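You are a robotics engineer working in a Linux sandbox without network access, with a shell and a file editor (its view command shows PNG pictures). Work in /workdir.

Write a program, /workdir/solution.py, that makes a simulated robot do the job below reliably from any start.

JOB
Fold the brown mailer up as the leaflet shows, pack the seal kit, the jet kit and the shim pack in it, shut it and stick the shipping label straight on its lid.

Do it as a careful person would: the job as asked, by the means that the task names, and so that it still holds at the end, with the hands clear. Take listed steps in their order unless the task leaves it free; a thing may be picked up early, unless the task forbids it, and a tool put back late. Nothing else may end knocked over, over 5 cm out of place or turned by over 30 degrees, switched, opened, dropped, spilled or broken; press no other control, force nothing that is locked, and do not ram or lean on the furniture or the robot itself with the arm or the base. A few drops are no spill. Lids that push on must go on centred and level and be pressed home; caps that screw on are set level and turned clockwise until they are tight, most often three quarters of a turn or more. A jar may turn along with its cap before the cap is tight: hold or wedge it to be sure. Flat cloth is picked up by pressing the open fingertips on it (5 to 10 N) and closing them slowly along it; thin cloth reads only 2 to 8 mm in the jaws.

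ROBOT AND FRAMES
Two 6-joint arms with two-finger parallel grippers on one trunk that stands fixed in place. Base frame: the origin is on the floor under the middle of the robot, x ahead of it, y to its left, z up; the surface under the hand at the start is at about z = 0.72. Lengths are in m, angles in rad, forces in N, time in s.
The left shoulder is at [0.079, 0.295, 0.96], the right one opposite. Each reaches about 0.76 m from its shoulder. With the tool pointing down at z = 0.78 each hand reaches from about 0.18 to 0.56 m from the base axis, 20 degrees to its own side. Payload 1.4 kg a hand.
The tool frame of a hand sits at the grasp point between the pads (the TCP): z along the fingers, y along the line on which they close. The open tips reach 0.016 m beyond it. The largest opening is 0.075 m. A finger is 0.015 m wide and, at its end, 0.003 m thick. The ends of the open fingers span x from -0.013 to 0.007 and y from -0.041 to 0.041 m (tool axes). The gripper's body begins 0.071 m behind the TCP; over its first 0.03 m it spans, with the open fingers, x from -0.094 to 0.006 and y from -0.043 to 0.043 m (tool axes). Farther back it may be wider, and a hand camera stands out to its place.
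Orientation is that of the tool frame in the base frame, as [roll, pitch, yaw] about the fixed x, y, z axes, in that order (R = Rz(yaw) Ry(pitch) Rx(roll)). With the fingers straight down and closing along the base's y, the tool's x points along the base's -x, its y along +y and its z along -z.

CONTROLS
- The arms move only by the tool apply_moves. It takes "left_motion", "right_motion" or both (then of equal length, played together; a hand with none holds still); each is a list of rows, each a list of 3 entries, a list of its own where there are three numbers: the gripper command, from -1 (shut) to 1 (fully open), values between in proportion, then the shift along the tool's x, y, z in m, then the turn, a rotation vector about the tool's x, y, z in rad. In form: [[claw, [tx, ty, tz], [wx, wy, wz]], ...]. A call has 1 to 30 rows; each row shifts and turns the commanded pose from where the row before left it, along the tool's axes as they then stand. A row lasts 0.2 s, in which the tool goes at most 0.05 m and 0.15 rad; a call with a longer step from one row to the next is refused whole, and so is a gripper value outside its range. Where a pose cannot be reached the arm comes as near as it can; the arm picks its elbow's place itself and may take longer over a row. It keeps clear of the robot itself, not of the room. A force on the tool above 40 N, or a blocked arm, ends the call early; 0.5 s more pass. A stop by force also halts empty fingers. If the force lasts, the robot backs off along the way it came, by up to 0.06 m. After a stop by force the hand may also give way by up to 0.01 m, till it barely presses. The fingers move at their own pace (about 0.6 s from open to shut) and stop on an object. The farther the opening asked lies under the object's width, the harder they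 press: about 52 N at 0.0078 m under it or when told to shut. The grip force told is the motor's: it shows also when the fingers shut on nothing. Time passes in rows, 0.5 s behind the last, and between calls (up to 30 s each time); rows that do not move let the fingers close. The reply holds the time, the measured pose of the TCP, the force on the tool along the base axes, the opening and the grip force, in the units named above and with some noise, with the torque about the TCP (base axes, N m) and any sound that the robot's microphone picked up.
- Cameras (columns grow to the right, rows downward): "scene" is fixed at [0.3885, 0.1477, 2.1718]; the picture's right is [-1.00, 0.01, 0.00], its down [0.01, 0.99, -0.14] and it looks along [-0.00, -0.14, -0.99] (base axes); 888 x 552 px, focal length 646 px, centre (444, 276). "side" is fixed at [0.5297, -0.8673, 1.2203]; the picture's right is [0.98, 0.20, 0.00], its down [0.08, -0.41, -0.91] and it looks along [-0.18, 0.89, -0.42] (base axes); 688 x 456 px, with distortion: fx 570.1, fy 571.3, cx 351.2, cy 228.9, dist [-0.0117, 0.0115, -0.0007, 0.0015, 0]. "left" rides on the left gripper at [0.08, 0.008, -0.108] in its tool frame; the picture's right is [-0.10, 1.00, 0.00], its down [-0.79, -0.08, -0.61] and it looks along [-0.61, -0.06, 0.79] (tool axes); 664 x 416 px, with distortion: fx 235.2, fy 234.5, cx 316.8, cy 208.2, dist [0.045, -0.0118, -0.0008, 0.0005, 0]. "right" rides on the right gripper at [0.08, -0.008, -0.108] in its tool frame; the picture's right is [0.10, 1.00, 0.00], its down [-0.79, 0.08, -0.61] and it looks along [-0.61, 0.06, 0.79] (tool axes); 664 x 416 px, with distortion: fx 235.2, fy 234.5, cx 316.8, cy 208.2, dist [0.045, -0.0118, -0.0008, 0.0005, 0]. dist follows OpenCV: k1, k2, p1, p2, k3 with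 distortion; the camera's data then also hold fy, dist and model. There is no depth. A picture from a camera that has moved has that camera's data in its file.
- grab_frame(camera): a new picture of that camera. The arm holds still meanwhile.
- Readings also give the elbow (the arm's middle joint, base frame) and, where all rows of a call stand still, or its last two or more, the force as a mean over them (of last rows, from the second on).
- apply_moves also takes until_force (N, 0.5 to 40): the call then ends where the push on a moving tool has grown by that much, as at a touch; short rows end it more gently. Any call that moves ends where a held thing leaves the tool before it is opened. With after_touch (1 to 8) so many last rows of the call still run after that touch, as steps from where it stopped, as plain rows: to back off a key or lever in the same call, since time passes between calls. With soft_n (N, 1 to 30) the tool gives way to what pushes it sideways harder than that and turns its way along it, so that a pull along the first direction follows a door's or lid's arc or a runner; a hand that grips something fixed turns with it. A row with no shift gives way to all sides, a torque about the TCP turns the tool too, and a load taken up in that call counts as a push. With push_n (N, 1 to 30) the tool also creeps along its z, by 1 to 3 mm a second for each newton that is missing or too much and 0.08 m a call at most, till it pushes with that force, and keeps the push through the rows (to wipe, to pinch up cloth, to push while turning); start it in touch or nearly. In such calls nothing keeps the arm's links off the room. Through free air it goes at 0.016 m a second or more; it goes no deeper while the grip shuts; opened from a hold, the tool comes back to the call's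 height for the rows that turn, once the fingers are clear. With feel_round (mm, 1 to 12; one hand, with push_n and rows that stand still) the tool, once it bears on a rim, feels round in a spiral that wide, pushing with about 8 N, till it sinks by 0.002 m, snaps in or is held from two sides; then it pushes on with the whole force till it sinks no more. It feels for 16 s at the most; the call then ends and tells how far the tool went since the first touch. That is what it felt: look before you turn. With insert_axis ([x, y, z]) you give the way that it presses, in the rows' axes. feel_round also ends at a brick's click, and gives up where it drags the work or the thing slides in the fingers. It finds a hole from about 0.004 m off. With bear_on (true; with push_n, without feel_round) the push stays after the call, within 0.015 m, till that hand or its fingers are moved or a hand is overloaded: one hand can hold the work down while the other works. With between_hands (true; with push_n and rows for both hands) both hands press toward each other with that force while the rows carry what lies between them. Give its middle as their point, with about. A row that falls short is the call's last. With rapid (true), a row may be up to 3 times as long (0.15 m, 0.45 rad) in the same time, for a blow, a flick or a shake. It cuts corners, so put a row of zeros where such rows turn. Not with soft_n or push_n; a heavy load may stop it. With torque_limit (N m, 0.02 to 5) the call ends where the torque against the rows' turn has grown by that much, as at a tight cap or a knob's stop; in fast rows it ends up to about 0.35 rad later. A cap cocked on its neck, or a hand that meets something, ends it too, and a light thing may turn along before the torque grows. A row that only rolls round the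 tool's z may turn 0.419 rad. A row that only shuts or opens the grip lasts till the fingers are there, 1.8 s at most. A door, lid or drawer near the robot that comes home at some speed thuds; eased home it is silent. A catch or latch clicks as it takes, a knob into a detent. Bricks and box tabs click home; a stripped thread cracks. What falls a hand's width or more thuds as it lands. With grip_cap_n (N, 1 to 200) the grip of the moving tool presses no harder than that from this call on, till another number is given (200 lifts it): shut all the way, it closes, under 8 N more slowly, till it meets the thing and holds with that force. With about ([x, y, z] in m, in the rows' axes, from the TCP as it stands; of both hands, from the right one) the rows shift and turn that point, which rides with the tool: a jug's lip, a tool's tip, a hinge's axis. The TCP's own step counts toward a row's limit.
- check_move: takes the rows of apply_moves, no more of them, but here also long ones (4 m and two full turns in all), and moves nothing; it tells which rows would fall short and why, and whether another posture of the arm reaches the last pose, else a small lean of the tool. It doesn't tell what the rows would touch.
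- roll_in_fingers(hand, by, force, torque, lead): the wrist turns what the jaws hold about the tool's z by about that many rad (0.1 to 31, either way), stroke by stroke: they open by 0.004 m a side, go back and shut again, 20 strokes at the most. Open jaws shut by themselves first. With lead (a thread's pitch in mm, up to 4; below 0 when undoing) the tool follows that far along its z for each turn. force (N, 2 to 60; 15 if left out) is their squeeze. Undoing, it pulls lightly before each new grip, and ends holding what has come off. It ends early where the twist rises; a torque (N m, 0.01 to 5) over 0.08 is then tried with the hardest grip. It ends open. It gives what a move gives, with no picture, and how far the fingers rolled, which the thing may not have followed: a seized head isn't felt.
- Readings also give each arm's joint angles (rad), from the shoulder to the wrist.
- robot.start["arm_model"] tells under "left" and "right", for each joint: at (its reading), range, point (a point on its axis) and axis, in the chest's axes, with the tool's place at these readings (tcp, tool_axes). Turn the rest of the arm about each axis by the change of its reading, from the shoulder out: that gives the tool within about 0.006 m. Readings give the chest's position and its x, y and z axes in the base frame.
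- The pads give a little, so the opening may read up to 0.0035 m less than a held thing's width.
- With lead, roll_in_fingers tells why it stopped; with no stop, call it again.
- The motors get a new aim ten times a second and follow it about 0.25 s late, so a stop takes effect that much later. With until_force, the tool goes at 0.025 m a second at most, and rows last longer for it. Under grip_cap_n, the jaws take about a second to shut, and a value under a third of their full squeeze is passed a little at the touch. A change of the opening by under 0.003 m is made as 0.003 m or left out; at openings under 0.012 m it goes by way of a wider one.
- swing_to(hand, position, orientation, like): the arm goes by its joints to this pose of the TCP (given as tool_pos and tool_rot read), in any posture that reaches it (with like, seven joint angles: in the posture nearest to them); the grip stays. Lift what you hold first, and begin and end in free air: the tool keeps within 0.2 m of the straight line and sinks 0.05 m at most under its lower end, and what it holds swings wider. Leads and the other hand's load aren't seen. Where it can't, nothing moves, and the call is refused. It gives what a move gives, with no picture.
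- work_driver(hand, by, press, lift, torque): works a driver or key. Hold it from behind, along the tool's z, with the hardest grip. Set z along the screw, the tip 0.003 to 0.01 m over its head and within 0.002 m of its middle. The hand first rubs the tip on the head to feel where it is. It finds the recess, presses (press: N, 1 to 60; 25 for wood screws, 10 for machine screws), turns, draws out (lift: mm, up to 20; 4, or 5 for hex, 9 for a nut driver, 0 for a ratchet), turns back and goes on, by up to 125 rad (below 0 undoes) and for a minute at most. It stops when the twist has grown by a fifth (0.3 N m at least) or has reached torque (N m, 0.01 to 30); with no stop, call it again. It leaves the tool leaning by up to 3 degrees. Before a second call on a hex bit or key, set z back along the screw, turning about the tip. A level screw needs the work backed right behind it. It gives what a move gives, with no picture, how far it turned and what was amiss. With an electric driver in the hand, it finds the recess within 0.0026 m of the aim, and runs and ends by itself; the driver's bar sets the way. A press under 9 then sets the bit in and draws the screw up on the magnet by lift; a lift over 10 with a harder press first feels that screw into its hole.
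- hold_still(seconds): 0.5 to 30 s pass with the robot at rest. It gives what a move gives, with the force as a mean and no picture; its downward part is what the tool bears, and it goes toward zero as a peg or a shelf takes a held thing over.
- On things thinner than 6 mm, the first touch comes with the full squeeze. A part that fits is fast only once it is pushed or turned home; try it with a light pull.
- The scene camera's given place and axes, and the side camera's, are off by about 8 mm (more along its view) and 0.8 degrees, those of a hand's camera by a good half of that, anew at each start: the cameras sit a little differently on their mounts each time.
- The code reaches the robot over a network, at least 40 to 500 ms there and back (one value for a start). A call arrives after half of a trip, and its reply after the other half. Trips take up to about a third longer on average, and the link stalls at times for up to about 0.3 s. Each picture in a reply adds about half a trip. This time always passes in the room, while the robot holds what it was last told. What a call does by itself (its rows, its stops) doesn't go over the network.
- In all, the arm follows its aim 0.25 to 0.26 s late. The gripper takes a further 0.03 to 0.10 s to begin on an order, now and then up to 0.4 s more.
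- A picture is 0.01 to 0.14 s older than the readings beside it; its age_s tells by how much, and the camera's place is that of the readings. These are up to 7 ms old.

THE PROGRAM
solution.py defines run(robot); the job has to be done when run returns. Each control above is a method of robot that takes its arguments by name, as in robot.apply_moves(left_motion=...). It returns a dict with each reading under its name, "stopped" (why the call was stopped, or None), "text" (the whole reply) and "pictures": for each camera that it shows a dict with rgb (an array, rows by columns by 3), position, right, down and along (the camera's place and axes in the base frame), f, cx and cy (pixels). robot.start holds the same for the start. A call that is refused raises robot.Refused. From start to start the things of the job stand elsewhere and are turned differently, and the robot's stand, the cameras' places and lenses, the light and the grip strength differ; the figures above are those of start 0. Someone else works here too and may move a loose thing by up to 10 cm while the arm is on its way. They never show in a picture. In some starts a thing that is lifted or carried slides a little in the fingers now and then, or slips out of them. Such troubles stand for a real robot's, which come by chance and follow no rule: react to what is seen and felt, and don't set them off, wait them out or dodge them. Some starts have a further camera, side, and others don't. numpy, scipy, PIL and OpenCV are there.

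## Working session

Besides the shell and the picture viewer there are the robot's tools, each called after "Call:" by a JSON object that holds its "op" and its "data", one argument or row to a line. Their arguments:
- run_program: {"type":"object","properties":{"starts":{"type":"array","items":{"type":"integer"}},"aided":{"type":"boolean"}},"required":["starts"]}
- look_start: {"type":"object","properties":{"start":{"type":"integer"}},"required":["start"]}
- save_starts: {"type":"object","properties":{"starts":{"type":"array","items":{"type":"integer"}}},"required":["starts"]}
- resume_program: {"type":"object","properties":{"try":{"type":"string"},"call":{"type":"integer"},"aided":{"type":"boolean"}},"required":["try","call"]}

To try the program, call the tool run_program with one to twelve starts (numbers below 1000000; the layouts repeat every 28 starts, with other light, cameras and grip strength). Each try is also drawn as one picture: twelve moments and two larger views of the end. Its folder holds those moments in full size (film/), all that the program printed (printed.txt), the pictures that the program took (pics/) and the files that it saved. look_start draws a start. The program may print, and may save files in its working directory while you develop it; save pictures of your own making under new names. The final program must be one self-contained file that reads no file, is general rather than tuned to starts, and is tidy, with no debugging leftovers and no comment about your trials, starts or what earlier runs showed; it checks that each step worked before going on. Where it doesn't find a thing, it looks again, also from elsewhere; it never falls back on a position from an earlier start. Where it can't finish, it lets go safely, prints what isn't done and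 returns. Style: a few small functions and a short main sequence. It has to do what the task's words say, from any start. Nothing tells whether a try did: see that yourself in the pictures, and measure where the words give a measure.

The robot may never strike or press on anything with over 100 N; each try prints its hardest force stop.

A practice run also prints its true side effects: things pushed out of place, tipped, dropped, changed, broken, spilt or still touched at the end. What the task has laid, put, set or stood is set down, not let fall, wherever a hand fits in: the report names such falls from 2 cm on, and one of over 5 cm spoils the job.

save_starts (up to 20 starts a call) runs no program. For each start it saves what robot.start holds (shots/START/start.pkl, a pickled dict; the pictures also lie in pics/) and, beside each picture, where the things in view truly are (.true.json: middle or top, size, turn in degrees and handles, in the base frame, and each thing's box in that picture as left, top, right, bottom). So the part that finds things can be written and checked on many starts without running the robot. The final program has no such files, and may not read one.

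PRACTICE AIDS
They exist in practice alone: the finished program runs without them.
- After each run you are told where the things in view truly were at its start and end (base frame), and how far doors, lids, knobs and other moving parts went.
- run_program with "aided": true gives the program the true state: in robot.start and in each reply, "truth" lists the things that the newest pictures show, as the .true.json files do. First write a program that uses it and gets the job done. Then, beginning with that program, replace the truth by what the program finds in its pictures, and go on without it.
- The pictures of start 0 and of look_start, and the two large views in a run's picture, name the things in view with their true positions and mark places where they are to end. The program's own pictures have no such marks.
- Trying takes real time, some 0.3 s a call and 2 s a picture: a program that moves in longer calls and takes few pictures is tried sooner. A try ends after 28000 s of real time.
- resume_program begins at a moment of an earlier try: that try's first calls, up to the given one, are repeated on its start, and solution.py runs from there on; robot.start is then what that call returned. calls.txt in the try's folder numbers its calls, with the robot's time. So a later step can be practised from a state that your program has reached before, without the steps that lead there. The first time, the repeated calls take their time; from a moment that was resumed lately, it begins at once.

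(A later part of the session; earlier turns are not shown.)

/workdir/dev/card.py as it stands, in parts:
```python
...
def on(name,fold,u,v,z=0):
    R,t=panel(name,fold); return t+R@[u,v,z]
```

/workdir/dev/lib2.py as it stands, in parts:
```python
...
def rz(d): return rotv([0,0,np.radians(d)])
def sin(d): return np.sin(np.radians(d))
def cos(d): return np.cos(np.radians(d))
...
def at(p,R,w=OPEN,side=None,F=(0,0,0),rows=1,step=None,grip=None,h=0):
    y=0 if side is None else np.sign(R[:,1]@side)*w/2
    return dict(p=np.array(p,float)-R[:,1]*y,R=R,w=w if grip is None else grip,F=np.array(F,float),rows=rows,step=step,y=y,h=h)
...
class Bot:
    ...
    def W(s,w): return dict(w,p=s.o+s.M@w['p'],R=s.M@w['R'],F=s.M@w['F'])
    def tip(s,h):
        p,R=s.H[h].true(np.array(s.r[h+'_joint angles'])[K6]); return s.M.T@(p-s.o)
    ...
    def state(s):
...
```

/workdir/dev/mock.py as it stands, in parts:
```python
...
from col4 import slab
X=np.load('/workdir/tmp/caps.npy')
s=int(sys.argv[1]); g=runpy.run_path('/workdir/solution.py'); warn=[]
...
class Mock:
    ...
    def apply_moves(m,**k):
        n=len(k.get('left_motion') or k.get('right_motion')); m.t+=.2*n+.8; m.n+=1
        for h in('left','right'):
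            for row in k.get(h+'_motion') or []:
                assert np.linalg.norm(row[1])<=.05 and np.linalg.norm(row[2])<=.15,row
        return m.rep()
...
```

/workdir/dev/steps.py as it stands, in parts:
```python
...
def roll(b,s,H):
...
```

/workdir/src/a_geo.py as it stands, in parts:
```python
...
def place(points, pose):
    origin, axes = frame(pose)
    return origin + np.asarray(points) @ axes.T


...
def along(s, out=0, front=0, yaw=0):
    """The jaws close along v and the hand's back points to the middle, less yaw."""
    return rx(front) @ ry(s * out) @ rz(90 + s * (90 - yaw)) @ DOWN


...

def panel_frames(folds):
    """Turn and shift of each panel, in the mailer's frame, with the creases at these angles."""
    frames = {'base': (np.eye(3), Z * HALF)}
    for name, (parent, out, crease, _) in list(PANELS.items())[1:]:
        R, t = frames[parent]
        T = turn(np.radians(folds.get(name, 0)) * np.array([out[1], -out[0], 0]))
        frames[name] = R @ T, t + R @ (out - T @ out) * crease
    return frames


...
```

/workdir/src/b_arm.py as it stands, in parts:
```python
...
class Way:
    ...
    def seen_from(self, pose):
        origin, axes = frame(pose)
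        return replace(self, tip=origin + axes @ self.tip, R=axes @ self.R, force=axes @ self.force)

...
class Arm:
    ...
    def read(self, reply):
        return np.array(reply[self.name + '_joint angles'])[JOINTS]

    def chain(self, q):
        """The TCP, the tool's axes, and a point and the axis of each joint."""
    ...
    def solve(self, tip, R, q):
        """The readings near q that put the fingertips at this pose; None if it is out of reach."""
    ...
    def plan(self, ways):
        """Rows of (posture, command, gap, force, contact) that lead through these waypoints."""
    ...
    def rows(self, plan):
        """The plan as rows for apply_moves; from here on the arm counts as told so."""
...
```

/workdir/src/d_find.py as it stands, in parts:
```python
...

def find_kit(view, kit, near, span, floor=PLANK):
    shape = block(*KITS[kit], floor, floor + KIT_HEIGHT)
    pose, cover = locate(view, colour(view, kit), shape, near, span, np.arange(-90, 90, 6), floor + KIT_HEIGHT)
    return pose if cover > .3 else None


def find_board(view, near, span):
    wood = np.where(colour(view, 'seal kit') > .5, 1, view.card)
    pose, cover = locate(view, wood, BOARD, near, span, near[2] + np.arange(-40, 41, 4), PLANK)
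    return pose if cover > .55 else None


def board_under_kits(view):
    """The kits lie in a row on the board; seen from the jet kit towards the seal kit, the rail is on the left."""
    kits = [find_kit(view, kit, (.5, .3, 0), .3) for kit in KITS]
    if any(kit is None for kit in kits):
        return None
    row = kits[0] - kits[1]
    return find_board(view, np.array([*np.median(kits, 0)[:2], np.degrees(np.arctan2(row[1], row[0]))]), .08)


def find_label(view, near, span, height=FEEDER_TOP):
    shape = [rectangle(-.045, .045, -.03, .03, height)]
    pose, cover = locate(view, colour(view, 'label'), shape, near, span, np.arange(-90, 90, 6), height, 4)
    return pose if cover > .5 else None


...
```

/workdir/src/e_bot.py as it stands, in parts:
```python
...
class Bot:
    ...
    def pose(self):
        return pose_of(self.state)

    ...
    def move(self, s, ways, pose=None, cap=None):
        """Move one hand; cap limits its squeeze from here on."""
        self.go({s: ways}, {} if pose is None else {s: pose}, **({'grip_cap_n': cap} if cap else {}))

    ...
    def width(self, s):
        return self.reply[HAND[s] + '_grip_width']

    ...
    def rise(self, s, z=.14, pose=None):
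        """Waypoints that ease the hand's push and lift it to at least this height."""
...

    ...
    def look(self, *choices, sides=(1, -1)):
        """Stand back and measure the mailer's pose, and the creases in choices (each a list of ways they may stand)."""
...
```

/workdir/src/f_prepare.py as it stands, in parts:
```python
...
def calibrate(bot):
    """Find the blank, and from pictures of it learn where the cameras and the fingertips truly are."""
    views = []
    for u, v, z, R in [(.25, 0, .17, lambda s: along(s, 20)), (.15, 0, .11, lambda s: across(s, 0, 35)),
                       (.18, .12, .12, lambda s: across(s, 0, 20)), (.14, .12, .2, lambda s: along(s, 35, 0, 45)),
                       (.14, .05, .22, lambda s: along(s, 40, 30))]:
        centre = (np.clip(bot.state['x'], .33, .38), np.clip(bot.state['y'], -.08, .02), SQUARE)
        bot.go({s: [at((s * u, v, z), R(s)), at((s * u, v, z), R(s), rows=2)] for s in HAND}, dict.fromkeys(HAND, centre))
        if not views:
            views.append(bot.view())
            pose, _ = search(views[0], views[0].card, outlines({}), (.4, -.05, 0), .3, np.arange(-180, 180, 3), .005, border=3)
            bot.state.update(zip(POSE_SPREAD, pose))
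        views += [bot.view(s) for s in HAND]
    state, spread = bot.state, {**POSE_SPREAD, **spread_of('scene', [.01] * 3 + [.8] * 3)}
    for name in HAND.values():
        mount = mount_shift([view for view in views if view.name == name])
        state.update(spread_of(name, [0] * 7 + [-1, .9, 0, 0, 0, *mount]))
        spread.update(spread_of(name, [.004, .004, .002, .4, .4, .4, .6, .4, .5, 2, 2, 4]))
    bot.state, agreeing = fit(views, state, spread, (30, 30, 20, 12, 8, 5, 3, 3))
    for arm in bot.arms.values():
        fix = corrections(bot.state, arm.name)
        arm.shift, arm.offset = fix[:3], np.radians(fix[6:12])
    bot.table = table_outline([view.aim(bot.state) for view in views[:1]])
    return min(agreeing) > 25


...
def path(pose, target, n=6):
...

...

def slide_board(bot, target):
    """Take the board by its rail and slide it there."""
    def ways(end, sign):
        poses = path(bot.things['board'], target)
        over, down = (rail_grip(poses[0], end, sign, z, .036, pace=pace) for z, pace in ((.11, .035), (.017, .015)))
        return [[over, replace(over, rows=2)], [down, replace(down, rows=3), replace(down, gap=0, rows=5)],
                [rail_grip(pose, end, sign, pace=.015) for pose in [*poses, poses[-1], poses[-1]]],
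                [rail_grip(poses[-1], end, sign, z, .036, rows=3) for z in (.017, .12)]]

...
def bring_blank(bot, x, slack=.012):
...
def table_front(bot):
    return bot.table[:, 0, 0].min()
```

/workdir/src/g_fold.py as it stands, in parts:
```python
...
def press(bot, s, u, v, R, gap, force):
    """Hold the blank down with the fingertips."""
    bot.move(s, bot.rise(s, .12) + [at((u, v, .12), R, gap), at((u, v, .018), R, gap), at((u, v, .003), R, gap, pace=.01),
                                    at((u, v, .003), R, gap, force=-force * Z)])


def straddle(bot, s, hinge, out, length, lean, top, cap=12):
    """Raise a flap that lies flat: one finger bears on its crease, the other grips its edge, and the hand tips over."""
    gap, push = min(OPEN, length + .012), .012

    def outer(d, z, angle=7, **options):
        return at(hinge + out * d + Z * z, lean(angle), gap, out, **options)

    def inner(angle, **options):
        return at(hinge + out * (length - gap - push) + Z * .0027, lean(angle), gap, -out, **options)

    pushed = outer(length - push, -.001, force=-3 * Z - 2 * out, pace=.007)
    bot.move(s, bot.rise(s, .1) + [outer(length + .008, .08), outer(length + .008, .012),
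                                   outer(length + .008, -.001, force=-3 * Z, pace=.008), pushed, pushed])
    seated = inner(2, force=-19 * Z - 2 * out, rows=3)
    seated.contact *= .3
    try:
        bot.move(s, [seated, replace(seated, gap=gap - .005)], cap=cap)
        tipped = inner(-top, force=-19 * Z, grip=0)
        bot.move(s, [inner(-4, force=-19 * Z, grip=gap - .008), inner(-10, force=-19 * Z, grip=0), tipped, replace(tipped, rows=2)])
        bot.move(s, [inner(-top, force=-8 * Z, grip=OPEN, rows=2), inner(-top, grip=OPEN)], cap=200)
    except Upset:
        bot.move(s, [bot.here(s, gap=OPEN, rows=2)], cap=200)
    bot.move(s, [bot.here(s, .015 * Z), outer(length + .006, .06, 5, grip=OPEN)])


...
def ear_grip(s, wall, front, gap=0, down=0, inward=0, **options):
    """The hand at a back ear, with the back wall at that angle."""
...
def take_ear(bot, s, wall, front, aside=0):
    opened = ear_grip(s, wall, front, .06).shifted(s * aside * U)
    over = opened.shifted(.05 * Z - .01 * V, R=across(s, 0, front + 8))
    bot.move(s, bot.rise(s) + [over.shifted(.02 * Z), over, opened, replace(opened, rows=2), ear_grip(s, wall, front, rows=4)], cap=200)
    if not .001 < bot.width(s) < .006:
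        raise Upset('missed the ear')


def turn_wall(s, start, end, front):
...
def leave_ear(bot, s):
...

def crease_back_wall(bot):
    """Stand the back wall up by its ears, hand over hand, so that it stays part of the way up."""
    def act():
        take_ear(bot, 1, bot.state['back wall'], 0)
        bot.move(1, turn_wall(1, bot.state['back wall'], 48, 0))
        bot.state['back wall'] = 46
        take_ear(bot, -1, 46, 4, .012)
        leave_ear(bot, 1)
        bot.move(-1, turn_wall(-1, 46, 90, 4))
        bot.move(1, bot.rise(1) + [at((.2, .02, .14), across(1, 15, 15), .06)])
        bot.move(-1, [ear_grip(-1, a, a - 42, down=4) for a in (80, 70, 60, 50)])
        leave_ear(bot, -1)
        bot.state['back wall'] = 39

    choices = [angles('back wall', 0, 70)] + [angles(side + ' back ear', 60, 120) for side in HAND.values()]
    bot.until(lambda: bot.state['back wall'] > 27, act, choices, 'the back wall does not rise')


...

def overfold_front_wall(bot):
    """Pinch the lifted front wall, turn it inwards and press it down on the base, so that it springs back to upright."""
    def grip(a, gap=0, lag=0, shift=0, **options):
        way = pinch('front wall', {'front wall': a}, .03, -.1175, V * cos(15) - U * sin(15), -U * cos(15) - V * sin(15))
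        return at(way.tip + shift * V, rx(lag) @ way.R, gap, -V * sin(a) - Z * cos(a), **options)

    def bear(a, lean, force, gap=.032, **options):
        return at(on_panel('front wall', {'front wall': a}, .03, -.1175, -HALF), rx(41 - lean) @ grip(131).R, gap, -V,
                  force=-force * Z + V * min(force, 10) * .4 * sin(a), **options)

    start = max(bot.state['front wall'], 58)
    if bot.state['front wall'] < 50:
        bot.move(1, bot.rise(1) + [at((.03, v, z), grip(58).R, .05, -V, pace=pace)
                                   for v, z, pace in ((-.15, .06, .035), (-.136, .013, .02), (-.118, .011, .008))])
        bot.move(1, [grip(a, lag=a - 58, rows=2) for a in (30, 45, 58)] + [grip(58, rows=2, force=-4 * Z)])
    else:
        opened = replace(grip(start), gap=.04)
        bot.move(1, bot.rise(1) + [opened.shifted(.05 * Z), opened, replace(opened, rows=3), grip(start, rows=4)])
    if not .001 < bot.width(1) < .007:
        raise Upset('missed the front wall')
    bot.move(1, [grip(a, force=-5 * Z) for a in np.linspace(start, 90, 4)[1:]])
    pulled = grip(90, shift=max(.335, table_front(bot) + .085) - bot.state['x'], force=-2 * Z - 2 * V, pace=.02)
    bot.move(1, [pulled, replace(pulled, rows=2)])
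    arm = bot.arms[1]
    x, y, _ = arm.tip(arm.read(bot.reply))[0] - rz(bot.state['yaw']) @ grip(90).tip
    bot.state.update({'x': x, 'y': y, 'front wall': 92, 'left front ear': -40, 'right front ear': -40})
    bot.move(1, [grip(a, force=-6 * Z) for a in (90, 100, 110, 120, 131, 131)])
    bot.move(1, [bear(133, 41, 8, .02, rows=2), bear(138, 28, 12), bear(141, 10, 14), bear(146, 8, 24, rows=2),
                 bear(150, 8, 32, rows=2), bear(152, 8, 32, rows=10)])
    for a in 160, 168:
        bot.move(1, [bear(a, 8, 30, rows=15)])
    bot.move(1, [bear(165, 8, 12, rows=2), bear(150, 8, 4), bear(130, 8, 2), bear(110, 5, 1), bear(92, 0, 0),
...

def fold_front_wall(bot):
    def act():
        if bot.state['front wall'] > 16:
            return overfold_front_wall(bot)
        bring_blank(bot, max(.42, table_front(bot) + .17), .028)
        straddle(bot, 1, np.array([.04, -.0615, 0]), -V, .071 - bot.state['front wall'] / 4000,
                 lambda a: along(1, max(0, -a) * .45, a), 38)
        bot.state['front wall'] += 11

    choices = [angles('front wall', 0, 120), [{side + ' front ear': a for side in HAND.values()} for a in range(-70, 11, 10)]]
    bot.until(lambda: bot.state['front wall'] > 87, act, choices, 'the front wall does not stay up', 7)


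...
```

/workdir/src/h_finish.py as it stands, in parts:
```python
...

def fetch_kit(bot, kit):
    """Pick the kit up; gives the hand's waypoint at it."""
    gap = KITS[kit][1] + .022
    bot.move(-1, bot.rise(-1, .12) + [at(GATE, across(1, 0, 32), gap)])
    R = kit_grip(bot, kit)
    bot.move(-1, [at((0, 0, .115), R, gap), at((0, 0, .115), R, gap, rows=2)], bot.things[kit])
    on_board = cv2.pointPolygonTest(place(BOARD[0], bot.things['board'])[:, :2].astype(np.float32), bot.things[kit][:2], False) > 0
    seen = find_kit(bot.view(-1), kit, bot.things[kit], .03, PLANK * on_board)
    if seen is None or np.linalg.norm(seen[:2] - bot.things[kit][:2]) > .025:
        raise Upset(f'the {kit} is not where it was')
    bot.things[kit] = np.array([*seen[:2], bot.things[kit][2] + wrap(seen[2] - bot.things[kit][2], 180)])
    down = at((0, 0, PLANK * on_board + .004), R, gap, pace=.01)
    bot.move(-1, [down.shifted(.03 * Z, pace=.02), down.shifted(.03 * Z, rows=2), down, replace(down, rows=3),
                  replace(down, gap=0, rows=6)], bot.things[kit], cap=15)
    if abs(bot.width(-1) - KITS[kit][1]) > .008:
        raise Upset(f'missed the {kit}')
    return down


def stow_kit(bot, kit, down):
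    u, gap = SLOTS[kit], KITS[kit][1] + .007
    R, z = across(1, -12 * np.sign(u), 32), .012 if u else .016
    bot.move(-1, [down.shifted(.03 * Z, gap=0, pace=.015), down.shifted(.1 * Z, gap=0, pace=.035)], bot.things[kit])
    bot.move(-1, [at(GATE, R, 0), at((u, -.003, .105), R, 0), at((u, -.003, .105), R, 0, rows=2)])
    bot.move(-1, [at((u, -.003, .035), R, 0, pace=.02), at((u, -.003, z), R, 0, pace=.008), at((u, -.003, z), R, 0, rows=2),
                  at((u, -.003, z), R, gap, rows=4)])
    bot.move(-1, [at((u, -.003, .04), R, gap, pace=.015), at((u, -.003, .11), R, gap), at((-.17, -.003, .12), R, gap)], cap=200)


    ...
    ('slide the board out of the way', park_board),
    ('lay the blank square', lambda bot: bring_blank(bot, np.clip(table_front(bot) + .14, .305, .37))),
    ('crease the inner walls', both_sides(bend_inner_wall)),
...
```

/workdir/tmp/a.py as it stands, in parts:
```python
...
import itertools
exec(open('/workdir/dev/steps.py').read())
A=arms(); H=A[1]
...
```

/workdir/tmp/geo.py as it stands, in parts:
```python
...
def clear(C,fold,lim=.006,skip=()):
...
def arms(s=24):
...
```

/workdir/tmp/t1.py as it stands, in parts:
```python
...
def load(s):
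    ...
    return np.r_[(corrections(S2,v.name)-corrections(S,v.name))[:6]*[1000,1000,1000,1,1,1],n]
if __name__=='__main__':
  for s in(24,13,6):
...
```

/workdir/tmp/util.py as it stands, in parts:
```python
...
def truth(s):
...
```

```bash
cd /workdir; cat > dev/build <<'EOF'
#!/bin/bash
# usage: dev/build [harness]   -> solution.py
cd /workdir
cat src/a_geo.py src/b_arm.py src/c_see.py src/d_find.py src/e_bot.py src/f_prepare.py src/g_fold.py src/h_finish.py > tmp/clean.py
if [ -n "$1" ]; then cat tmp/clean.py dev/harness.py > solution.py; echo "$1" >> solution.py; else cp tmp/clean.py solution.py; fi
EOF
chmod +x dev/build; cp solution.py tmp/old_solution_072.py; cat src/*.py > tmp/clean.py; python -m pyflakes tmp/clean.py 2>&1 | head; python -c "
import runpy; g=runpy.run_path('tmp/clean.py'); print(len(g))"; python - <<'EOF'
import sys; sys.path.insert(0,'/workdir/tmp')
from util import *
names=set()
for s in range(28):
    T=truth(s); names|=set(T)
    print(s,[ (n[:8],T[n]['centre'],T[n].get('size'),T[n].get('yaw')) for n in T if not n.startswith('brown') and n not in('seal kit','jet kit','shim pack','parts order board','shipping label')][:3]) if s<6 else 0
print(names)
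EOF
```

```text
python3.13: No module named pyflakes
157
0 []
1 []
2 []
3 []
4 []
5 []
{'brown mailer lid', 'brown mailer left outer wall', 'brown mailer right front ear', 'jet kit', 'brown mailer inside', 'shipping label', 'brown mailer right inner wall', 'parts order board', 'brown mailer front wall', 'brown mailer', 'brown mailer back wall', 'brown mailer left inner wall', 'label feeder', 'brown mailer right lid wing', 'brown mailer right back ear', 'brown mailer left back ear', 'brown mailer left front ear', 'shim pack', 'seal kit', 'brown mailer right wall top', 'brown mailer left lid wing', 'brown mailer left wall top', 'brown mailer right outer wall'}
```

```bash
cd /workdir; cat > dev/mock2.py <<'EOF'
"""dry run of src/*.py with ideal perception: reach and clearances.  usage: mock2.py starts [first step] [flags]"""
import sys, os, glob, traceback, io, contextlib, collections
sys.path[:0]=['/workdir/tmp','/workdir/dev']
os.environ['OMP_NUM_THREADS']='1'; os.environ['OPENBLAS_NUM_THREADS']='1'
import numpy as np, cv2
import util
X0F=[(0,1),(0,1),(0,0),(0,0),(0,0),(0,0),(1,0),(2,0),(2,0),(2,0),(3,0),(4,0)]
X=np.load('/workdir/tmp/caps.npy')
def caps(arm,q,w):
    p,Rt,P,A=arm.chain(q); c5=p+Rt@[-.044,0,-.1663]
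    F5=np.c_[A[4],np.cross(A[5],A[4]),A[5]]; F4=np.c_[A[4],A[3],np.cross(A[4],A[3])]
    e=(P[3]-P[2]); e-=A[3]*(e@A[3]); e/=np.linalg.norm(e); F3=np.c_[e,A[3],np.cross(e,A[3])]
    e=(P[2]-P[1]); e-=A[3]*(e@A[3]); e/=np.linalg.norm(e); F2=np.c_[e,A[3],np.cross(e,A[3])]
    ce=P[2]+A[3]*((P[3]-P[2])@A[3]); Fr=[(Rt,p),(F5,c5),(F4,c5),(F3,P[3]),(F2,ce)]
    a=[];b=[];r=[]
    for (f,m),v in zip(X0F,X):
        R,p=Fr[f]
        for s in((1,-1) if m else (1,)):
            o=np.array([0,w/2*m,0]); k=np.array([1,s,1]); a.append(p+R@((v[:3]+o)*k)); b.append(p+R@((v[3:6]+o)*k)); r.append(v[6])
    return np.array(a),np.array(b),np.array(r)
def segd(a,b):
    p,d1=a[0][:,None],(a[1]-a[0])[:,None]; q,d2=b[0][None],(b[1]-b[0])[None]; r=p-q
    A=(d1*d1).sum(-1); E=(d2*d2).sum(-1); F=(d2*r).sum(-1); C=(d1*r).sum(-1); B=(d1*d2).sum(-1)
    s=np.clip((B*F-C*E)/(A*E-B*B+1e-12),0,1); t=np.clip((B*s+F)/E,0,1); s=np.clip((B*t-C)/A,0,1)
    return np.linalg.norm(r+s[...,None]*d1-t[...,None]*d2,axis=-1)-a[2][:,None]-b[2][None]
def slab(c):
    t=np.linspace(0,1,9)[:,None,None]; P=c[0]+(c[1]-c[0])*t; dx=P[...,0]-.15; dz=P[...,2]-.82
    return (np.where((dx<0)&(dz<0),np.maximum(dx,dz),np.hypot(np.maximum(dx,0),np.maximum(dz,0))).min(0)-c[2])[:-1]
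def box(x,y,h,d=.012):
    g=[np.linspace(a,b,max(2,int((b-a)/d)+1)) for a,b in(x,y,h)]; P=np.stack(np.meshgrid(*g),-1).reshape(-1,3)
    return P[np.any([(P[:,i]==g[i][0])|(P[:,i]==g[i][-1]) for i in range(3)],0)]*[1,1,-1]
RIG={'body':np.r_[box((-.094,.006),(-.043,.043),(.087,.11)),box((-.075,-.015),(-.03,.03),(.11,.16))],'cam':np.r_[box((.068,.098),(-.022,.022),(.122,.152)),box((-.01,.07),(-.01,.01),(.135,.15))]}
_H={}
def hand(w):
    w=round(w,3)
    if w not in _H:
        o={'tip':[],'fing':[]}
        for h in np.arange(0,.086,.005):
            t=np.interp(h,[0,.025,.07],[.003,.007,.023]); x0=np.interp(h,[0,.055,.072,.085],[-.008,-.062,-.105,-.105])
            for x in np.linspace(x0,.004,int((.004-x0)/.008)+2):
                for y in(w/2,min(w/2+t,.046)): o['tip' if h<.026 else 'fing']+=[(x,y,-h),(x,-y,-h)]
        _H[w]={**{k:np.array(v) for k,v in o.items()},**RIG}
    return _H[w]
def cloud(arm,q,w):
    p,R=arm.tip(q); out={k:p+P@R.T for k,P in hand(w).items()}
    A,B,r=caps(arm,q+arm.offset,w); out['wrist']=np.concatenate([A[8:13]+(B[8:13]-A[8:13])*t for t in np.linspace(0,1,7)])
    return out
def pdist(P,R,t,O):
    Q=(P-t)@R; O=O[:,:2]; E=np.roll(O,-1,0)-O
    D=Q[:,None,:2]-O[None]; s=np.clip((D*E).sum(-1)/(E*E).sum(-1),0,1); d=np.linalg.norm(D-s[...,None]*E,axis=-1).min(1)
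    c=E[:,0]*D[...,1]-E[:,1]*D[...,0]; ins=(c>=0).all(1)|(c<=0).all(1)
    return np.hypot(np.where(ins,0,d),Q[:,2])-.00135
ab=lambda n:''.join(w[0] for w in n.split()) if ' ' in n else n
class Any:
    __lt__=__gt__=lambda s,o:True
    def __sub__(s,o): return 0
    def __add__(s,o): return .02
def mock(n,card=False,show=None,hook=None):
    g={'__name__':'sol'}; exec(compile(''.join(open(f).read() for f in sorted(glob.glob('/workdir/src/*.py'))),'sol','exec'),g)
    st=util.start(n); T=util.truth(n); rz,place=g['rz'],g['place']; warn=collections.OrderedDict(); cur=['']
    lab=T['shipping label']; W={'board':util.board(n),'label':np.array([*lab['centre'][:2],(lab['yaw']+180)%180-90])}
    rel={k:np.array([*(rz(-W['board'][2])@(np.array([*T[k]['centre'][:2],0])-[*W['board'][:2],0]))[:2],T[k]['yaw']-W['board'][2]]) for k in g['KITS']}
    packed={}
    class Robot:
        class Refused(Exception): pass
        start=st; t=0; n=0; pics=0
        def rep(m):
            r=dict(st,stopped=None,text='')
            for a in bot.arms.values(): r[a.name+'_joint angles']=np.insert(a.q,2,0)
            return r
        def apply_moves(m,**k):
            m.t+=.2*len(k.get('left_motion') or k.get('right_motion'))+.8; m.n+=1
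            for h in('left','right'):
                for row in k.get(h+'_motion') or []: assert np.linalg.norm(row[1])<=.05 and np.linalg.norm(row[2])<=.15 and -1<=row[0]<=1,row
            return m.rep()
        def check_move(m,**k): m.n+=1; return m.rep()
        def grab_frame(m,camera): m.t+=.4; m.pics+=1; return st
        def hold_still(m,seconds): m.t+=seconds; return m.rep()
    robot=Robot(); Bot=g['Bot']; bot=Bot(robot); realview=bot.view(); V=g['View']
    Bot.width=lambda b,s:Any()
    def view(b,s=None): robot.grab_frame(''); return realview
    Bot.view=view
    m=T['brown mailer']; pose0=np.array([*m['centre'][:2],m['yaw']])
    g['search']=lambda *a,**k:(pose0,1); g['mount_shift']=lambda v:np.zeros(3); g['fit']=lambda v,state,*a:(state,[99]); g['track']=lambda v,state,*a:state
    def board(): 
        if 'board' in bot.things: W['board']=bot.things['board']
        return W['board']
    g['find_board']=g['board_under_kits']=lambda *a:board()
    def kitpose(k):
        if k in packed: return np.array([*place((packed[k],0,0),bot.pose)[:2],bot.pose[2]+90])
        return np.array([*place((*rel[k][:2],0),board())[:2],(rel[k][2]+board()[2]+90)%180-90])
    g['find_kit']=lambda v,k,*a:kitpose(k)
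    g['find_label']=lambda v,near,span,height=None:W['label'] if height is None else np.array(near)
    def wrapf(name,after):
        f=g[name]
        def h(*a,**k):
            r=f(*a,**k); after(*a,**k); return r
        g[name]=h
    wrapf('stow_kit',lambda b,kit,d:packed.update({kit:g['SLOTS'][kit]}))
    def pushed(b,s,hinge,out,*a):
        d=rz(b.state['yaw'])@out*-.018; b.state['x']+=d[0]; b.state['y']+=d[1]
    wrapf('straddle',pushed)
    def note(key,val):
        k=(cur[0],key); warn[k]=min(warn.get(k,(999,)),val)
    def where():
        fs=[f for f in traceback.extract_stack() if f.filename=='sol' and f.name not in('go','move','run','until','<lambda>','<listcomp>','<genexpr>')]
        return f'{fs[-1].name}:{fs[-1].lineno}'
    def watch(plans):
        n=max(map(len,plans.values())); wh=where(); gaps={s:a.gap for s,a in bot.arms.items()}
        o,M=g['frame'](bot.pose); F=g['panel_frames'](bot.state)
        obst={'feeder':(W['label'],(-.022,.097),(-.06,.06),.075),'board':(board(),(-.12,.12),(-.065,.065),.028)}
        for i in range(n):
            row={s:plans[s][min(i,len(plans[s])-1)] if s in plans else (a.q,a.told,a.gap) for s,a in bot.arms.items()}
            c={s:caps(a,row[s][1],gaps[s]) for s,a in bot.arms.items()}; D=segd(c[1],c[-1])
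            if D.min()<.012: note((wh,'arms'),(round(D.min()*1000),f'{i}/{n}',*map(int,np.unravel_index(D.argmin(),D.shape))))
            for s in plans:
                if i>=len(plans[s]): continue
                D=slab(c[s])
                if D.min()<.034: note((wh,'slab'),(round(D.min()*1000),s,f'{i}/{n}',int(D.argmin())))
                if i%2 and i<len(plans[s])-1: continue
                C=cloud(bot.arms[s],row[s][0],max(row[s][2],.003))
                for k,P in C.items():
                    mg=.033*(k=='wrist')
                    for name,(p,xs,ys,top) in obst.items():
                        if name=='board' and k in('tip','fing') and wh.split(':')[0] in('slide_board','fetch_kit','stow_kit'): continue
                        Q=(P-[*p[:2],.72])@rz(p[2]); d=np.linalg.norm(np.maximum(np.maximum([xs[0],ys[0],0]-Q,Q-[xs[1],ys[1],top]),0),axis=1).min()-mg
                        if d<.008 and not(name=='feeder' and k=='tip' and 'peel' in wh): note((wh,name),(round(d*1000),s,k,f'{i}/{n}'))
                    if k!='tip' and P[:,2].min()-mg<.724: note((wh,'table'),(round((P[:,2].min()-mg-.72)*1000),s,k,f'{i}/{n}'))
                    if card:
                        Q=(P-o)@M
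                        for name,(R,t) in F.items():
                            if k=='tip' and abs(R[2,2])>.99: continue
                            d=pdist(Q,R,t,g['PANELS'][name][3]).min()-mg
                            if d<.003: note((wh,ab(name)),(round(d*1000),s,k,f'{i}/{n}'))
    go=Bot.go
    def go2(b,ways,poses=(),**k):
        try: plans={s:b.arms[s].plan([w.seen_from(dict(poses).get(s,b.pose)) for w in ways[s]]) for s in ways}
        except g['Upset'] as e:
            raise g['GiveUp'](f'{e} at {where()} pose {b.pose.round(3)}')
        watch(plans)
        if hook: hook(b,plans,where(),g)
        for s,p in plans.items():
            b.arms[s].rows(p)
        n=max(map(len,plans.values())); robot.t+=.2*n+.8*((n+29)//30); robot.n+=(n+29)//30; b.reply=robot.rep()
    Bot.go=go2
    can=Bot.can
    def can2(b,s,ways,pose):
        a=b.arms[s]
        try: plan=a.plan([w.seen_from(pose) for w in ways])
        except g['Upset']: return False
        other=caps(b.arms[-s],b.arms[-s].told,b.arms[-s].gap)
        for r in plan:
            c=caps(a,r[1],a.gap)
            if slab(c).min()<.03 or segd(c,other).min()<0: return False
        return True
    Bot.can=can2
    out=[]; times=[]
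    for i,(name,step) in enumerate(g['STEPS']):
        cur[0]=i
        try: step(bot)
        except Exception as e:
            out.append(f'  !! step {i} {name}: {e!r} '+('' if isinstance(e,g['GiveUp']) else traceback.format_exc()[-600:])); break
        times.append(round(robot.t))
        if show: print(i,name,round(robot.t),robot.n,bot.pose.round(3))
    print(f'start {n}: t={robot.t:.0f} calls={robot.n} pics={robot.pics} line={bot.line:.3f} front={g["table_front"](bot):.2f}')
    for (i,(wh,what)),v in warn.items(): print(f'  {i} {wh} {what}',*v)
    print(*out,sep='\n',end='\n'*bool(out)); sys.stdout.flush()
if __name__=='__main__':
    for n in (range(28) if sys.argv[1]=='all' else eval(f'[{sys.argv[1]}]')): mock(n,'card' in sys.argv,'show' in sys.argv)
EOF
time python dev/mock2.py 24 show
```

```text
0 find the things 25 6 [ 3.77e-01 -1.90e-02 -9.90e+01]
1 slide the board out of the way 47 13 [ 3.77e-01 -1.90e-02 -9.90e+01]
2 lay the blank square 61 16 [ 3.05e-01  3.20e-02 -9.00e+01]
3 crease the inner walls 137 40 [ 3.05e-01  3.20e-02 -9.00e+01]
4 fold the back ears 216 64 [ 3.05e-01  3.20e-02 -9.00e+01]
5 crease the back wall 247 73 [ 3.05e-01  3.20e-02 -9.00e+01]
start 24: t=284 calls=84 pics=54 line=0.032 front=0.17
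  5 leave_ear:942 slab 28 1 4/5 7
  5 act:953 slab 4 -1 10/11 7
  5 act:955 slab 10 -1 0/8 7
  !! step 6 fold the front wall: GiveUp('the right hand cannot reach at straddle:869 pose [ 4.38e-01  3.20e-02 -9.00e+01]') 
real	0m3.249s
user	0m3.212s
sys	0m0.036s
```

```bash
cd /workdir; python - <<'EOF'
s=open('dev/mock2.py').read()
s=s.replace("def mock(n,card=False,show=None,hook=None):","LINES=[f'{os.path.basename(f)[0]}{i+1}' for f in sorted(glob.glob('/workdir/src/*.py')) for i,_ in enumerate(open(f))]\ndef mock(n,card=False,show=None,hook=None,setup=False):")
s=s.replace("return f'{fs[-1].name}:{fs[-1].lineno}'","return f'{fs[-1].name}:{LINES[fs[-1].lineno-1]}' if fs else '-'")
s=s.replace("    out=[]; times=[]\n","    if setup: return g,bot,warn,W\n    out=[]; times=[]\n")
s+='''
def scan(expr,folds,xs,ys,n=24,card=False,yaw=-90,pre='',obst=False):
    g,bot,warn,W=mock(n,card,setup=True); g['size_up'](bot); g['bot']=bot; g['util']=util
    if not obst: W['label']=np.array([2.,2,0]); bot.things['board']=np.array([2.,2,0])
    import copy; arms=copy.deepcopy(bot.arms); st=dict(bot.state)
    for y in ys:
        for x in xs:
            bot.arms=copy.deepcopy(arms); bot.state={**st,**folds,'x':x,'y':y,'yaw':yaw}; bot.line=y; err=''
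            try:
                bot.look(); exec(pre,g); warn.clear(); exec(expr,g)
            except Exception as e: err='!! '+str(e)[:70]
            print(x,y,err,'; '.join(f"{wh.split(':')[-1]} {what} {' '.join(map(str,v))}" for (i,(wh,what)),v in warn.items()))
'''
s=s.replace("if __name__=='__main__':\n    for n in (range(28) if sys.argv[1]=='all' else eval(f'[{sys.argv[1]}]')): mock(n,'card' in sys.argv,'show' in sys.argv)\n","")
s+="if __name__=='__main__':\n    for n in (range(28) if sys.argv[1]=='all' else eval(f'[{sys.argv[1]}]')): mock(n,'card' in sys.argv,'show' in sys.argv)\n"
open('dev/mock2.py','w').write(s)
EOF
cd dev; python -c "
from mock2 import *
scan('''straddle(bot, 1, np.array([.04, -.0615, 0]), -V, .071,lambda a: along(1, max(0, -a) * .45, a), 38)''',{'back wall':39},[.33,.35,.37,.39,.41,.43,.45],[-.04,.03,.09])
"; cd ..; python - <<'EOF'
import sys; sys.path.insert(0,'/workdir/dev')
from mock2 import *
for n in range(28):
    g,bot,warn,W=mock(n,setup=True); g['size_up'](bot); print(n,round(g['table_front'](bot),3),round(bot.line,3),end=' | ')
EOF
```

```text
0.33 -0.04  g20 slab 11 1 11/16 10; g25 slab 25 1 2/6 0; g27 slab 27 1 0/10 0; g31 slab 26 1 7/8 0
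0.35 -0.04  g20 slab 31 1 11/16 10
0.37 -0.04  
0.39 -0.04  
0.41 -0.04  
0.43 -0.04  
0.45 -0.04 !! the right hand cannot reach at straddle:g31 pose [ 4.5e-01 -4.0e-02 -9 
0.33 0.03  g20 slab 9 1 11/16 10; g25 slab 25 1 2/6 0; g27 slab 27 1 0/10 0; g31 slab 26 1 7/8 0
0.35 0.03  g20 slab 29 1 11/16 10
0.37 0.03  
0.39 0.03  
0.41 0.03  
0.43 0.03 !! the right hand cannot reach at straddle:g27 pose [ 4.3e-01  3.0e-02 -9 
0.45 0.03 !! the right hand cannot reach at straddle:g27 pose [ 4.5e-01  3.0e-02 -9 
0.33 0.09  g20 slab 8 1 11/16 10; g25 slab 25 1 2/6 0; g27 slab 27 1 0/10 0; g31 slab 26 1 7/8 0
0.35 0.09  g20 slab 28 1 11/16 10
0.37 0.09  
0.39 0.09  
0.41 0.09 !! the right hand cannot reach at straddle:g27 pose [  0.41   0.09 -90.   
0.43 0.09 !! the right hand cannot reach at straddle:g27 pose [  0.43   0.09 -90.   
0.45 0.09 !! the right hand cannot reach at straddle:g27 pose [  0.45   0.09 -90.   
0 0.16 0.016 | 1 0.245 0.029 | 2 0.21 -0.04 | 3 0.115 0.042 | 4 0.205 -0.04 | 5 0.11 -0.027 | 6 0.205 0.063 | 7 0.205 0.072 | 8 0.16 -0.015 | 9 0.135 -0.017 | 10 0.15 -0.011 | 11 0.25 -0.038 | 12 0.25 -0.04 | 13 0.16 0.049 | 14 0.17 -0.04 | 15 0.155 0.067 | 16 0.09 -0.035 | 17 0.105 0.022 | 18 0.27 -0.04 | 19 0.16 -0.018 | 20 0.215 -0.04 | 21 0.145 0.021 | 22 0.235 -0.04 | 23 0.12 -0.04 | 24 0.165 0.032 | 25 0.175 0.09 | 26 0.14 -0.04 | 27 0.21 -0.04 | 
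```

```bash
cd /workdir; python - <<'EOF'
import re
def sub(f,a,b,n=1):
    s=open(f).read(); assert s.count(a)>=1,(f,a); open(f,'w').write(s.replace(a,b))
sub('src/f_prepare.py',"""    return bot.table[:, 0, 0].min()
""","""    return next(x for x in np.arange(.05, .4, .004) if cv2.pointPolygonTest(bot.table, (x, bot.line), False) > 0)
""")
sub('src/h_finish.py',"np.clip(table_front(bot) + .14, .305, .37)","np.clip(table_front(bot) + .15, .31, .37)")
sub('src/g_fold.py',"""        take_ear(bot, 1, bot.state['back wall'], 0)
        bot.move(1, turn_wall(1, bot.state['back wall'], 48, 0))
        bot.state['back wall'] = 46
        take_ear(bot, -1, 46, 4, .012)
        leave_ear(bot, 1)
""","""        take_ear(bot, 1, bot.state['back wall'], -6)
        bot.move(1, turn_wall(1, bot.state['back wall'], 48, -6))
        bot.state['back wall'] = 46
        take_ear(bot, -1, 46, 4, .012)
        bot.state.update(zip(POSE_SPREAD, (front_wall_x(bot), bot.line, SQUARE)))
        bot.go({s: [ear_grip(s, 47, front, down=1, rows=rows) for rows in (8, 2)] for s, front in ((1, 45), (-1, 5))})
        leave_ear(bot, 1)
""")
sub('src/g_fold.py','''def crease_back_wall(bot):
    """Stand the back wall up by its ears, hand over hand, so that it stays part of the way up."""''','''def front_wall_x(bot):
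    """Where the blank must lie for a finger to reach the table in front of it."""
    return max(.385, table_front(bot) + .16)


def crease_back_wall(bot):
    """Stand the back wall up by its ears, hand over hand, so that it stays part of the way up, and slide the blank on."""''')
s=open('src/g_fold.py').read()
a=s.index('def overfold_front_wall'); b=s.index('def fold_front_wall'); t=s[a:b]
t=t.replace('def overfold_front_wall(bot)','def overfold_front_wall(bot, s)').replace('bot.move(1,','bot.move(s,').replace('bot.rise(1)','bot.rise(s)').replace('bot.width(1)','bot.width(s)').replace('bot.arms[1]','bot.arms[s]')
t=t.replace("{'front wall': a}, .03,","{'front wall': a}, s * .03,").replace("V * cos(15) - U * sin(15), -U * cos(15) - V * sin(15)","V * cos(15) - s * U * sin(15), -s * U * cos(15) - V * sin(15)").replace("at((.03,","at((s * .03,")
s=s[:a]+t+s[b:]
s=s.replace("""            return overfold_front_wall(bot)
        bring_blank(bot, max(.42, table_front(bot) + .17), .028)
        straddle(bot, 1, np.array([.04, -.0615, 0]), -V, .071 - bot.state['front wall'] / 4000,
                 lambda a: along(1, max(0, -a) * .45, a), 38)
        bot.state['front wall'] += 11

""","""            return overfold_front_wall(bot, s)
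        if not front_wall_x(bot) - .014 < bot.state['x'] < max(front_wall_x(bot) + .012, .425):
            bring_blank(bot, front_wall_x(bot))
        straddle(bot, s, np.array([s * .04, -.0615, 0]), -V, .071 - bot.state['front wall'] / 4000,
                 lambda a: along(s, max(0, -a) * .5, a), np.interp(bot.state['x'], [.41, .45], [38, 30]))
        bot.state['front wall'] += 11

    s = 1 if bot.line < .01 else -1
""")
open('src/g_fold.py','w').write(s)
EOF
time python dev/mock2.py 24,18,25,16 
```

```text
start 24: t=779 calls=235 pics=113 line=0.032 front=0.17
  6 overfold_front_wall:g146 slab 26 -1 11/15 8
  6 overfold_front_wall:g148 slab 31 -1 1/8 8
  9 roll_side:g226 board 6 -1 body 18/26
  15 stick_label:h208 arms 4 29/31 3 1
start 18: t=43 calls=12 pics=15 line=-0.040 front=0.27
  !! step 1 slide the board out of the way: GiveUp('the right hand cannot reach at look:e90 pose [  0.414  -0.129 -58.   ]') 
start 25: t=95 calls=27 pics=24 line=0.090 front=0.18
  !! step 3 crease the inner walls: GiveUp('the left hand cannot reach at look:e90 pose [  0.328   0.126 -90.   ]') 
start 16: t=43 calls=12 pics=15 line=-0.035 front=0.13
  !! step 1 slide the board out of the way: GiveUp('the right hand cannot reach at look:e90 pose [  0.309  -0.207 -84.   ]') 
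real	0m10.870s
user	0m10.797s
sys	0m0.060s
```

```bash
cd /workdir/dev; python - <<'EOF'
from mock2 import *
g,bot,warn,W=mock(24,setup=True); globals().update({k:v for k,v in g.items() if k[0]!='_'})
a=bot.arms[1]
for name,(u,v,z,R) in {'a':(.22,0,.17,along(1,35)),'a15':(.22,0,.17,along(1,35,0,15)),'b':(.26,-.04,.24,along(1,35)),'b20':(.26,-.04,.24,along(1,35,0,20))}.items():
    print(name)
    for y in(-.2,-.15,-.1,-.05,0,.05,.1,.15,.2):
        o=[]
        for x in(.25,.28,.31,.34,.38,.42,.46):
            w=at((u,v,z),R).seen_from((x,y,-90)); q=a.solve(w.tip,w.R,a.q); o.append('   -' if q is None else f'{slab(caps(a,q,.05)).min()*1000:4.0f}')
        print(f'{y:5}',*o)
EOF
```

```text
a
 -0.2    -    -    -    -    -    -    -
-0.15    -    -    -    -    -  258  296
 -0.1    -  132  157  183  220  258  296
-0.05  109  132  157  183  220  258  296
    0  110  132  157  184  220  258  296
 0.05  110  132  157  184  221  258  297
  0.1  110  133  158  184  221  259  297
 0.15  111  133  158  184  221  259  297
  0.2  111  133  158  185  221  259  297
a15
 -0.2    -    -  160  186  223    -    -
-0.15  113  135  160  186  223  261  299
 -0.1  113  135  160  186  223  261  299
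-0.05  113  136  160  187  223  261  299
    0  114  136  161  187  223  261  299
 0.05  114  136  161  187  224  261  299
  0.1  114  136  161  187  224  261  300
 0.15  115  137  161  188  224  262  300
  0.2  115  137  162  188  224  262  300
b
 -0.2    -    -    -    -    -    -    -
-0.15    -    -    -    -    -    -    -
 -0.1    -    -    -    -    -    -    -
-0.05    -    -  177  195  223  254  287
    0  154  163  177  195  223  254  288
 0.05  154  164  178  195  223  254  288
  0.1  155  164  178  196  224  255  288
 0.15  155  165  179  196  224  255  288
  0.2  155  165  179  197  224  255  289
b20
 -0.2    -    -    -    -    -    -    -
-0.15    -    -    -    -    -    -    -
 -0.1    -    -    -    -    -    -    -
-0.05    -    -  183  201  228  259    -
    0  159  169  183  201  228  259  292
 0.05  160  169  183  201  229  260  293
  0.1  160  170  184  202  229  260  293
 0.15  161  170  184  202  229  260  293
  0.2  161  171  185  202  230  261  294
```

```bash
cd /workdir; cat > dev/ed.py <<'EOF'
def sub(f,a,b,n=1):
    f='/workdir/src/'+{'a':'a_geo','b':'b_arm','c':'c_see','d':'d_find','e':'e_bot','f':'f_prepare','g':'g_fold','h':'h_finish'}[f]+'.py'
    s=open(f).read(); assert s.count(a)==n,(f,s.count(a),a); open(f,'w').write(s.replace(a,b))
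EOF
cd dev; python - <<'EOF'
from ed import sub
sub('e',"""        for u, v, z, span in (.22, 0, .17, .12), (.26, -.04, .24, .25):
            spots = {s: at((s * u, v, z), along(s, 35), .05) for s in sides}
            self.go({s: self.rise(s, .15) + [spot, replace(spot, rows=2)] for s, spot in spots.items()})
""","""        x, y, _ = self.pose
        for ahead, z, span in (0, .17, .12), (-.03, .22, .25):
            spots = {s: at((np.clip(x + ahead, .31, .43), np.clip(y - s * .22, -.33, .33), z), rz(SQUARE) @ along(s, 35, 0, 10), .05)
                     for s in sides}
            self.go({s: self.rise(s, .15, WORLD) + [spot, replace(spot, rows=2)] for s, spot in spots.items()}, dict.fromkeys(sides, WORLD))
""")
EOF
cd ..; (python dev/mock2.py "*range(14)" > tmp/m1.txt & python dev/mock2.py "*range(14,28)" > tmp/m2.txt; wait); cat tmp/m1.txt tmp/m2.txt | cut -c1-150
```

```text
start 0: t=768 calls=234 pics=113 line=0.016 front=0.16
  6 overfold_front_wall:g146 slab 27 -1 11/15 8
  6 overfold_front_wall:g148 slab 32 -1 1/8 8
  9 roll_side:g226 board 7 -1 body 16/25
  10 roll_side:g226 feeder -12 1 wrist 16/25
  15 stick_label:h208 arms 2 29/31 3 1
  15 stick_label:h212 arms 3 0/11 5 8
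  15 stick_label:h214 arms 11 3/4 8 12
start 1: t=144 calls=42 pics=33 line=0.029 front=0.26
  !! step 4 fold the back ears: GiveUp('the right hand cannot reach at straddle:g27 pose [ 3.7e-01  2.9e-02 -9.0e+01]') 
start 2: t=186 calls=56 pics=39 line=-0.040 front=0.21
  !! step 4 fold the back ears: GiveUp('the left hand cannot reach at straddle:g31 pose [ 3.64e-01 -2.20e-02 -9.00e+01]') 
start 3: t=766 calls=234 pics=113 line=0.042 front=0.13
  6 overfold_front_wall:g146 slab 25 -1 11/15 8
  6 overfold_front_wall:g148 slab 30 -1 1/8 8
  15 stick_label:h208 arms 2 29/31 3 1
  15 stick_label:h212 arms 3 0/11 5 8
  15 stick_label:h214 arms 11 3/4 8 12
start 4: t=763 calls=235 pics=113 line=-0.040 front=0.21
  6 overfold_front_wall:g146 slab 32 1 11/15 9
  15 stick_label:h208 arms 4 29/31 3 1
start 5: t=760 calls=234 pics=113 line=-0.027 front=0.12
  6 overfold_front_wall:g146 slab 33 1 11/15 9
  10 roll_side:g226 feeder -17 1 wrist 18/25
  15 stick_label:h208 arms -7 30/31 5 8
  15 stick_label:h212 arms -7 0/11 5 8
  15 stick_label:h214 arms -11 3/4 8 12
  15 stick_label:h215 arms -5 0/15 8 12
start 6: t=143 calls=42 pics=33 line=0.063 front=0.21
  !! step 4 fold the back ears: GiveUp('the right hand cannot reach at straddle:g27 pose [ 3.56e-01  6.30e-02 -9.00e+01]') 
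start 7: t=144 calls=42 pics=33 line=0.072 front=0.21
  3 straddle:g20 board 0 -1 fing 16/21
  !! step 4 fold the back ears: GiveUp('the right hand cannot reach at straddle:g27 pose [ 3.56e-01  7.20e-02 -9.00e+01]') 
start 8: t=699 calls=215 pics=105 line=-0.015 front=0.17
  6 overfold_front_wall:g146 slab 34 1 11/15 10
  10 roll_side:g226 feeder -3 1 wrist 16/25
  !! step 15 stick the label on: GiveUp('the label is out of reach') 
start 9: t=770 calls=235 pics=113 line=-0.017 front=0.15
  3 straddle:g20 board 1 -1 fing 16/21
  6 overfold_front_wall:g146 slab 34 1 11/15 10
  9 roll_side:g226 board 0 -1 fing 16/25
  10 roll_side:g226 feeder 3 1 wrist 16/25
  12 stow_kit:h44 arms 4 19/22 2 10
  12 stow_kit:h45 arms 8 0/13 2 10
  12 stow_kit:h47 arms 5 3/11 2 10
  15 stick_label:h208 arms 4 29/31 3 1
start 10: t=768 calls=235 pics=113 line=-0.011 front=0.15
  6 overfold_front_wall:g146 slab 33 1 11/15 10
  9 roll_side:g226 board 5 -1 fing 16/25
  15 stick_label:h208 arms 4 29/31 3 1
start 11: t=180 calls=54 pics=39 line=-0.038 front=0.25
  !! step 4 fold the back ears: GiveUp('the left hand cannot reach at straddle:g27 pose [ 3.7e-01 -2.0e-02 -9.0e+01]') 
start 12: t=183 calls=54 pics=39 line=-0.040 front=0.25
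  !! step 4 fold the back ears: GiveUp('the left hand cannot reach at straddle:g27 pose [ 3.7e-01 -2.2e-02 -9.0e+01]') 
start 13: t=769 calls=234 pics=113 line=0.049 front=0.16
  6 overfold_front_wall:g146 slab 25 -1 11/15 8
  6 overfold_front_wall:g148 slab 30 -1 1/8 8
  9 roll_side:g226 board 5 -1 fing 16/25
  10 roll_side:g226 feeder -23 1 wrist 16/25
  15 stick_label:h208 arms -15 29/31 5 8
  15 stick_label:h212 arms -15 0/11 5 8
  15 stick_label:h214 arms -30 3/4 8 12
  15 stick_label:h215 arms -25 0/15 8 12
start 14: t=764 calls=234 pics=113 line=-0.040 front=0.17
  6 overfold_front_wall:g146 slab 32 1 11/15 9
  9 roll_side:g226 board 6 -1 body 18/25
  15 stick_label:h208 arms 4 29/31 3 1
start 15: t=144 calls=42 pics=33 line=0.067 front=0.16
  !! step 4 fold the back ears: GiveUp('the right hand cannot reach at straddle:g27 pose [ 3.1e-01  6.7e-02 -9.0e+01]') 
start 16: t=625 calls=189 pics=95 line=-0.035 front=0.13
  2 drag:f148 feeder 2 1 fing 18/19
  2 drag:f154 feeder 5 1 fing 0/15
  3 straddle:g20 board 5 -1 fing 16/21
  6 overfold_front_wall:g146 slab 33 1 11/15 9
  9 roll_side:g226 board 5 -1 fing 16/25
  10 roll_side:g226 feeder 2 1 wrist 16/25
  12 stow_kit:h44 arms -11 20/23 2 12
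  12 stow_kit:h45 arms -11 0/13 2 12
  12 stow_kit:h47 arms -9 3/11 2 12
  !! step 13 fold the wings: GiveUp('the right hand cannot reach at act:h106 pose [  0.418  -0.09  -90.   ]') 
start 17: t=766 calls=234 pics=113 line=0.022 front=0.12
  6 overfold_front_wall:g146 slab 27 -1 11/15 8
  6 overfold_front_wall:g148 slab 32 -1 1/8 8
  10 roll_side:g226 feeder -27 1 wrist 16/25
  15 stick_label:h208 arms -7 30/31 5 8
  15 stick_label:h212 arms -7 0/11 5 8
  15 stick_label:h214 arms -11 3/4 8 12
  15 stick_label:h215 arms -6 0/15 8 12
start 18: t=182 calls=54 pics=39 line=-0.040 front=0.27
  !! step 4 fold the back ears: GiveUp('the left hand cannot reach at straddle:g27 pose [ 3.7e-01 -2.2e-02 -9.0e+01]') 
start 19: t=702 calls=215 pics=105 line=-0.018 front=0.17
  6 overfold_front_wall:g146 slab 34 1 11/15 10
  9 roll_side:g226 board 6 -1 body 16/25
  10 roll_side:g226 feeder 5 1 wrist 16/25
  !! step 15 stick the label on: GiveUp('the label is out of reach') 
start 20: t=181 calls=54 pics=39 line=-0.040 front=0.22
  3 straddle:g20 board 0 -1 fing 16/21
  !! step 4 fold the back ears: GiveUp('the left hand cannot reach at straddle:g27 pose [ 3.68e-01 -2.20e-02 -9.00e+01]') 
start 21: t=768 calls=235 pics=113 line=0.021 front=0.15
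  6 overfold_front_wall:g146 slab 27 -1 11/15 8
  6 overfold_front_wall:g148 slab 32 -1 1/8 8
  9 roll_side:g226 board 6 -1 body 18/25
  15 stick_label:h208 arms 4 29/31 3 1
start 22: t=183 calls=54 pics=39 line=-0.040 front=0.24
  3 straddle:g20 board 0 -1 fing 16/21
  !! step 4 fold the back ears: GiveUp('the left hand cannot reach at straddle:g27 pose [ 3.7e-01 -2.2e-02 -9.0e+01]') 
start 23: t=698 calls=215 pics=105 line=-0.040 front=0.17
  3 straddle:g20 board 8 -1 fing 16/21
  6 overfold_front_wall:g146 slab 32 1 11/15 9
  9 roll_side:g226 board 3 -1 fing 16/25
  10 roll_side:g226 feeder -17 1 wrist 14/25
  12 stow_kit:h44 arms 7 20/23 2 10
  12 stow_kit:h45 arms 11 0/13 2 10
  12 stow_kit:h47 arms 7 3/11 2 10
  !! step 15 stick the label on: GiveUp('the label is out of reach') 
start 24: t=767 calls=235 pics=113 line=0.032 front=0.17
  6 overfold_front_wall:g146 slab 26 -1 11/15 8
  6 overfold_front_wall:g148 slab 31 -1 1/8 8
  9 roll_side:g226 board 3 -1 fing 16/25
  15 stick_label:h208 arms 4 29/31 3 1
start 25: t=143 calls=42 pics=33 line=0.090 front=0.18
  !! step 4 fold the back ears: GiveUp('the right hand cannot reach at straddle:g27 pose [  0.328   0.09  -90.   ]') 
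start 26: t=693 calls=215 pics=105 line=-0.040 front=0.15
  6 overfold_front_wall:g146 slab 32 1 11/15 9
  !! step 15 stick the label on: GiveUp('the label is out of reach') 
start 27: t=184 calls=56 pics=39 line=-0.040 front=0.21
  !! step 4 fold the back ears: GiveUp('the left hand cannot reach at straddle:g31 pose [ 3.64e-01 -2.20e-02 -9.00e+01]') 
```

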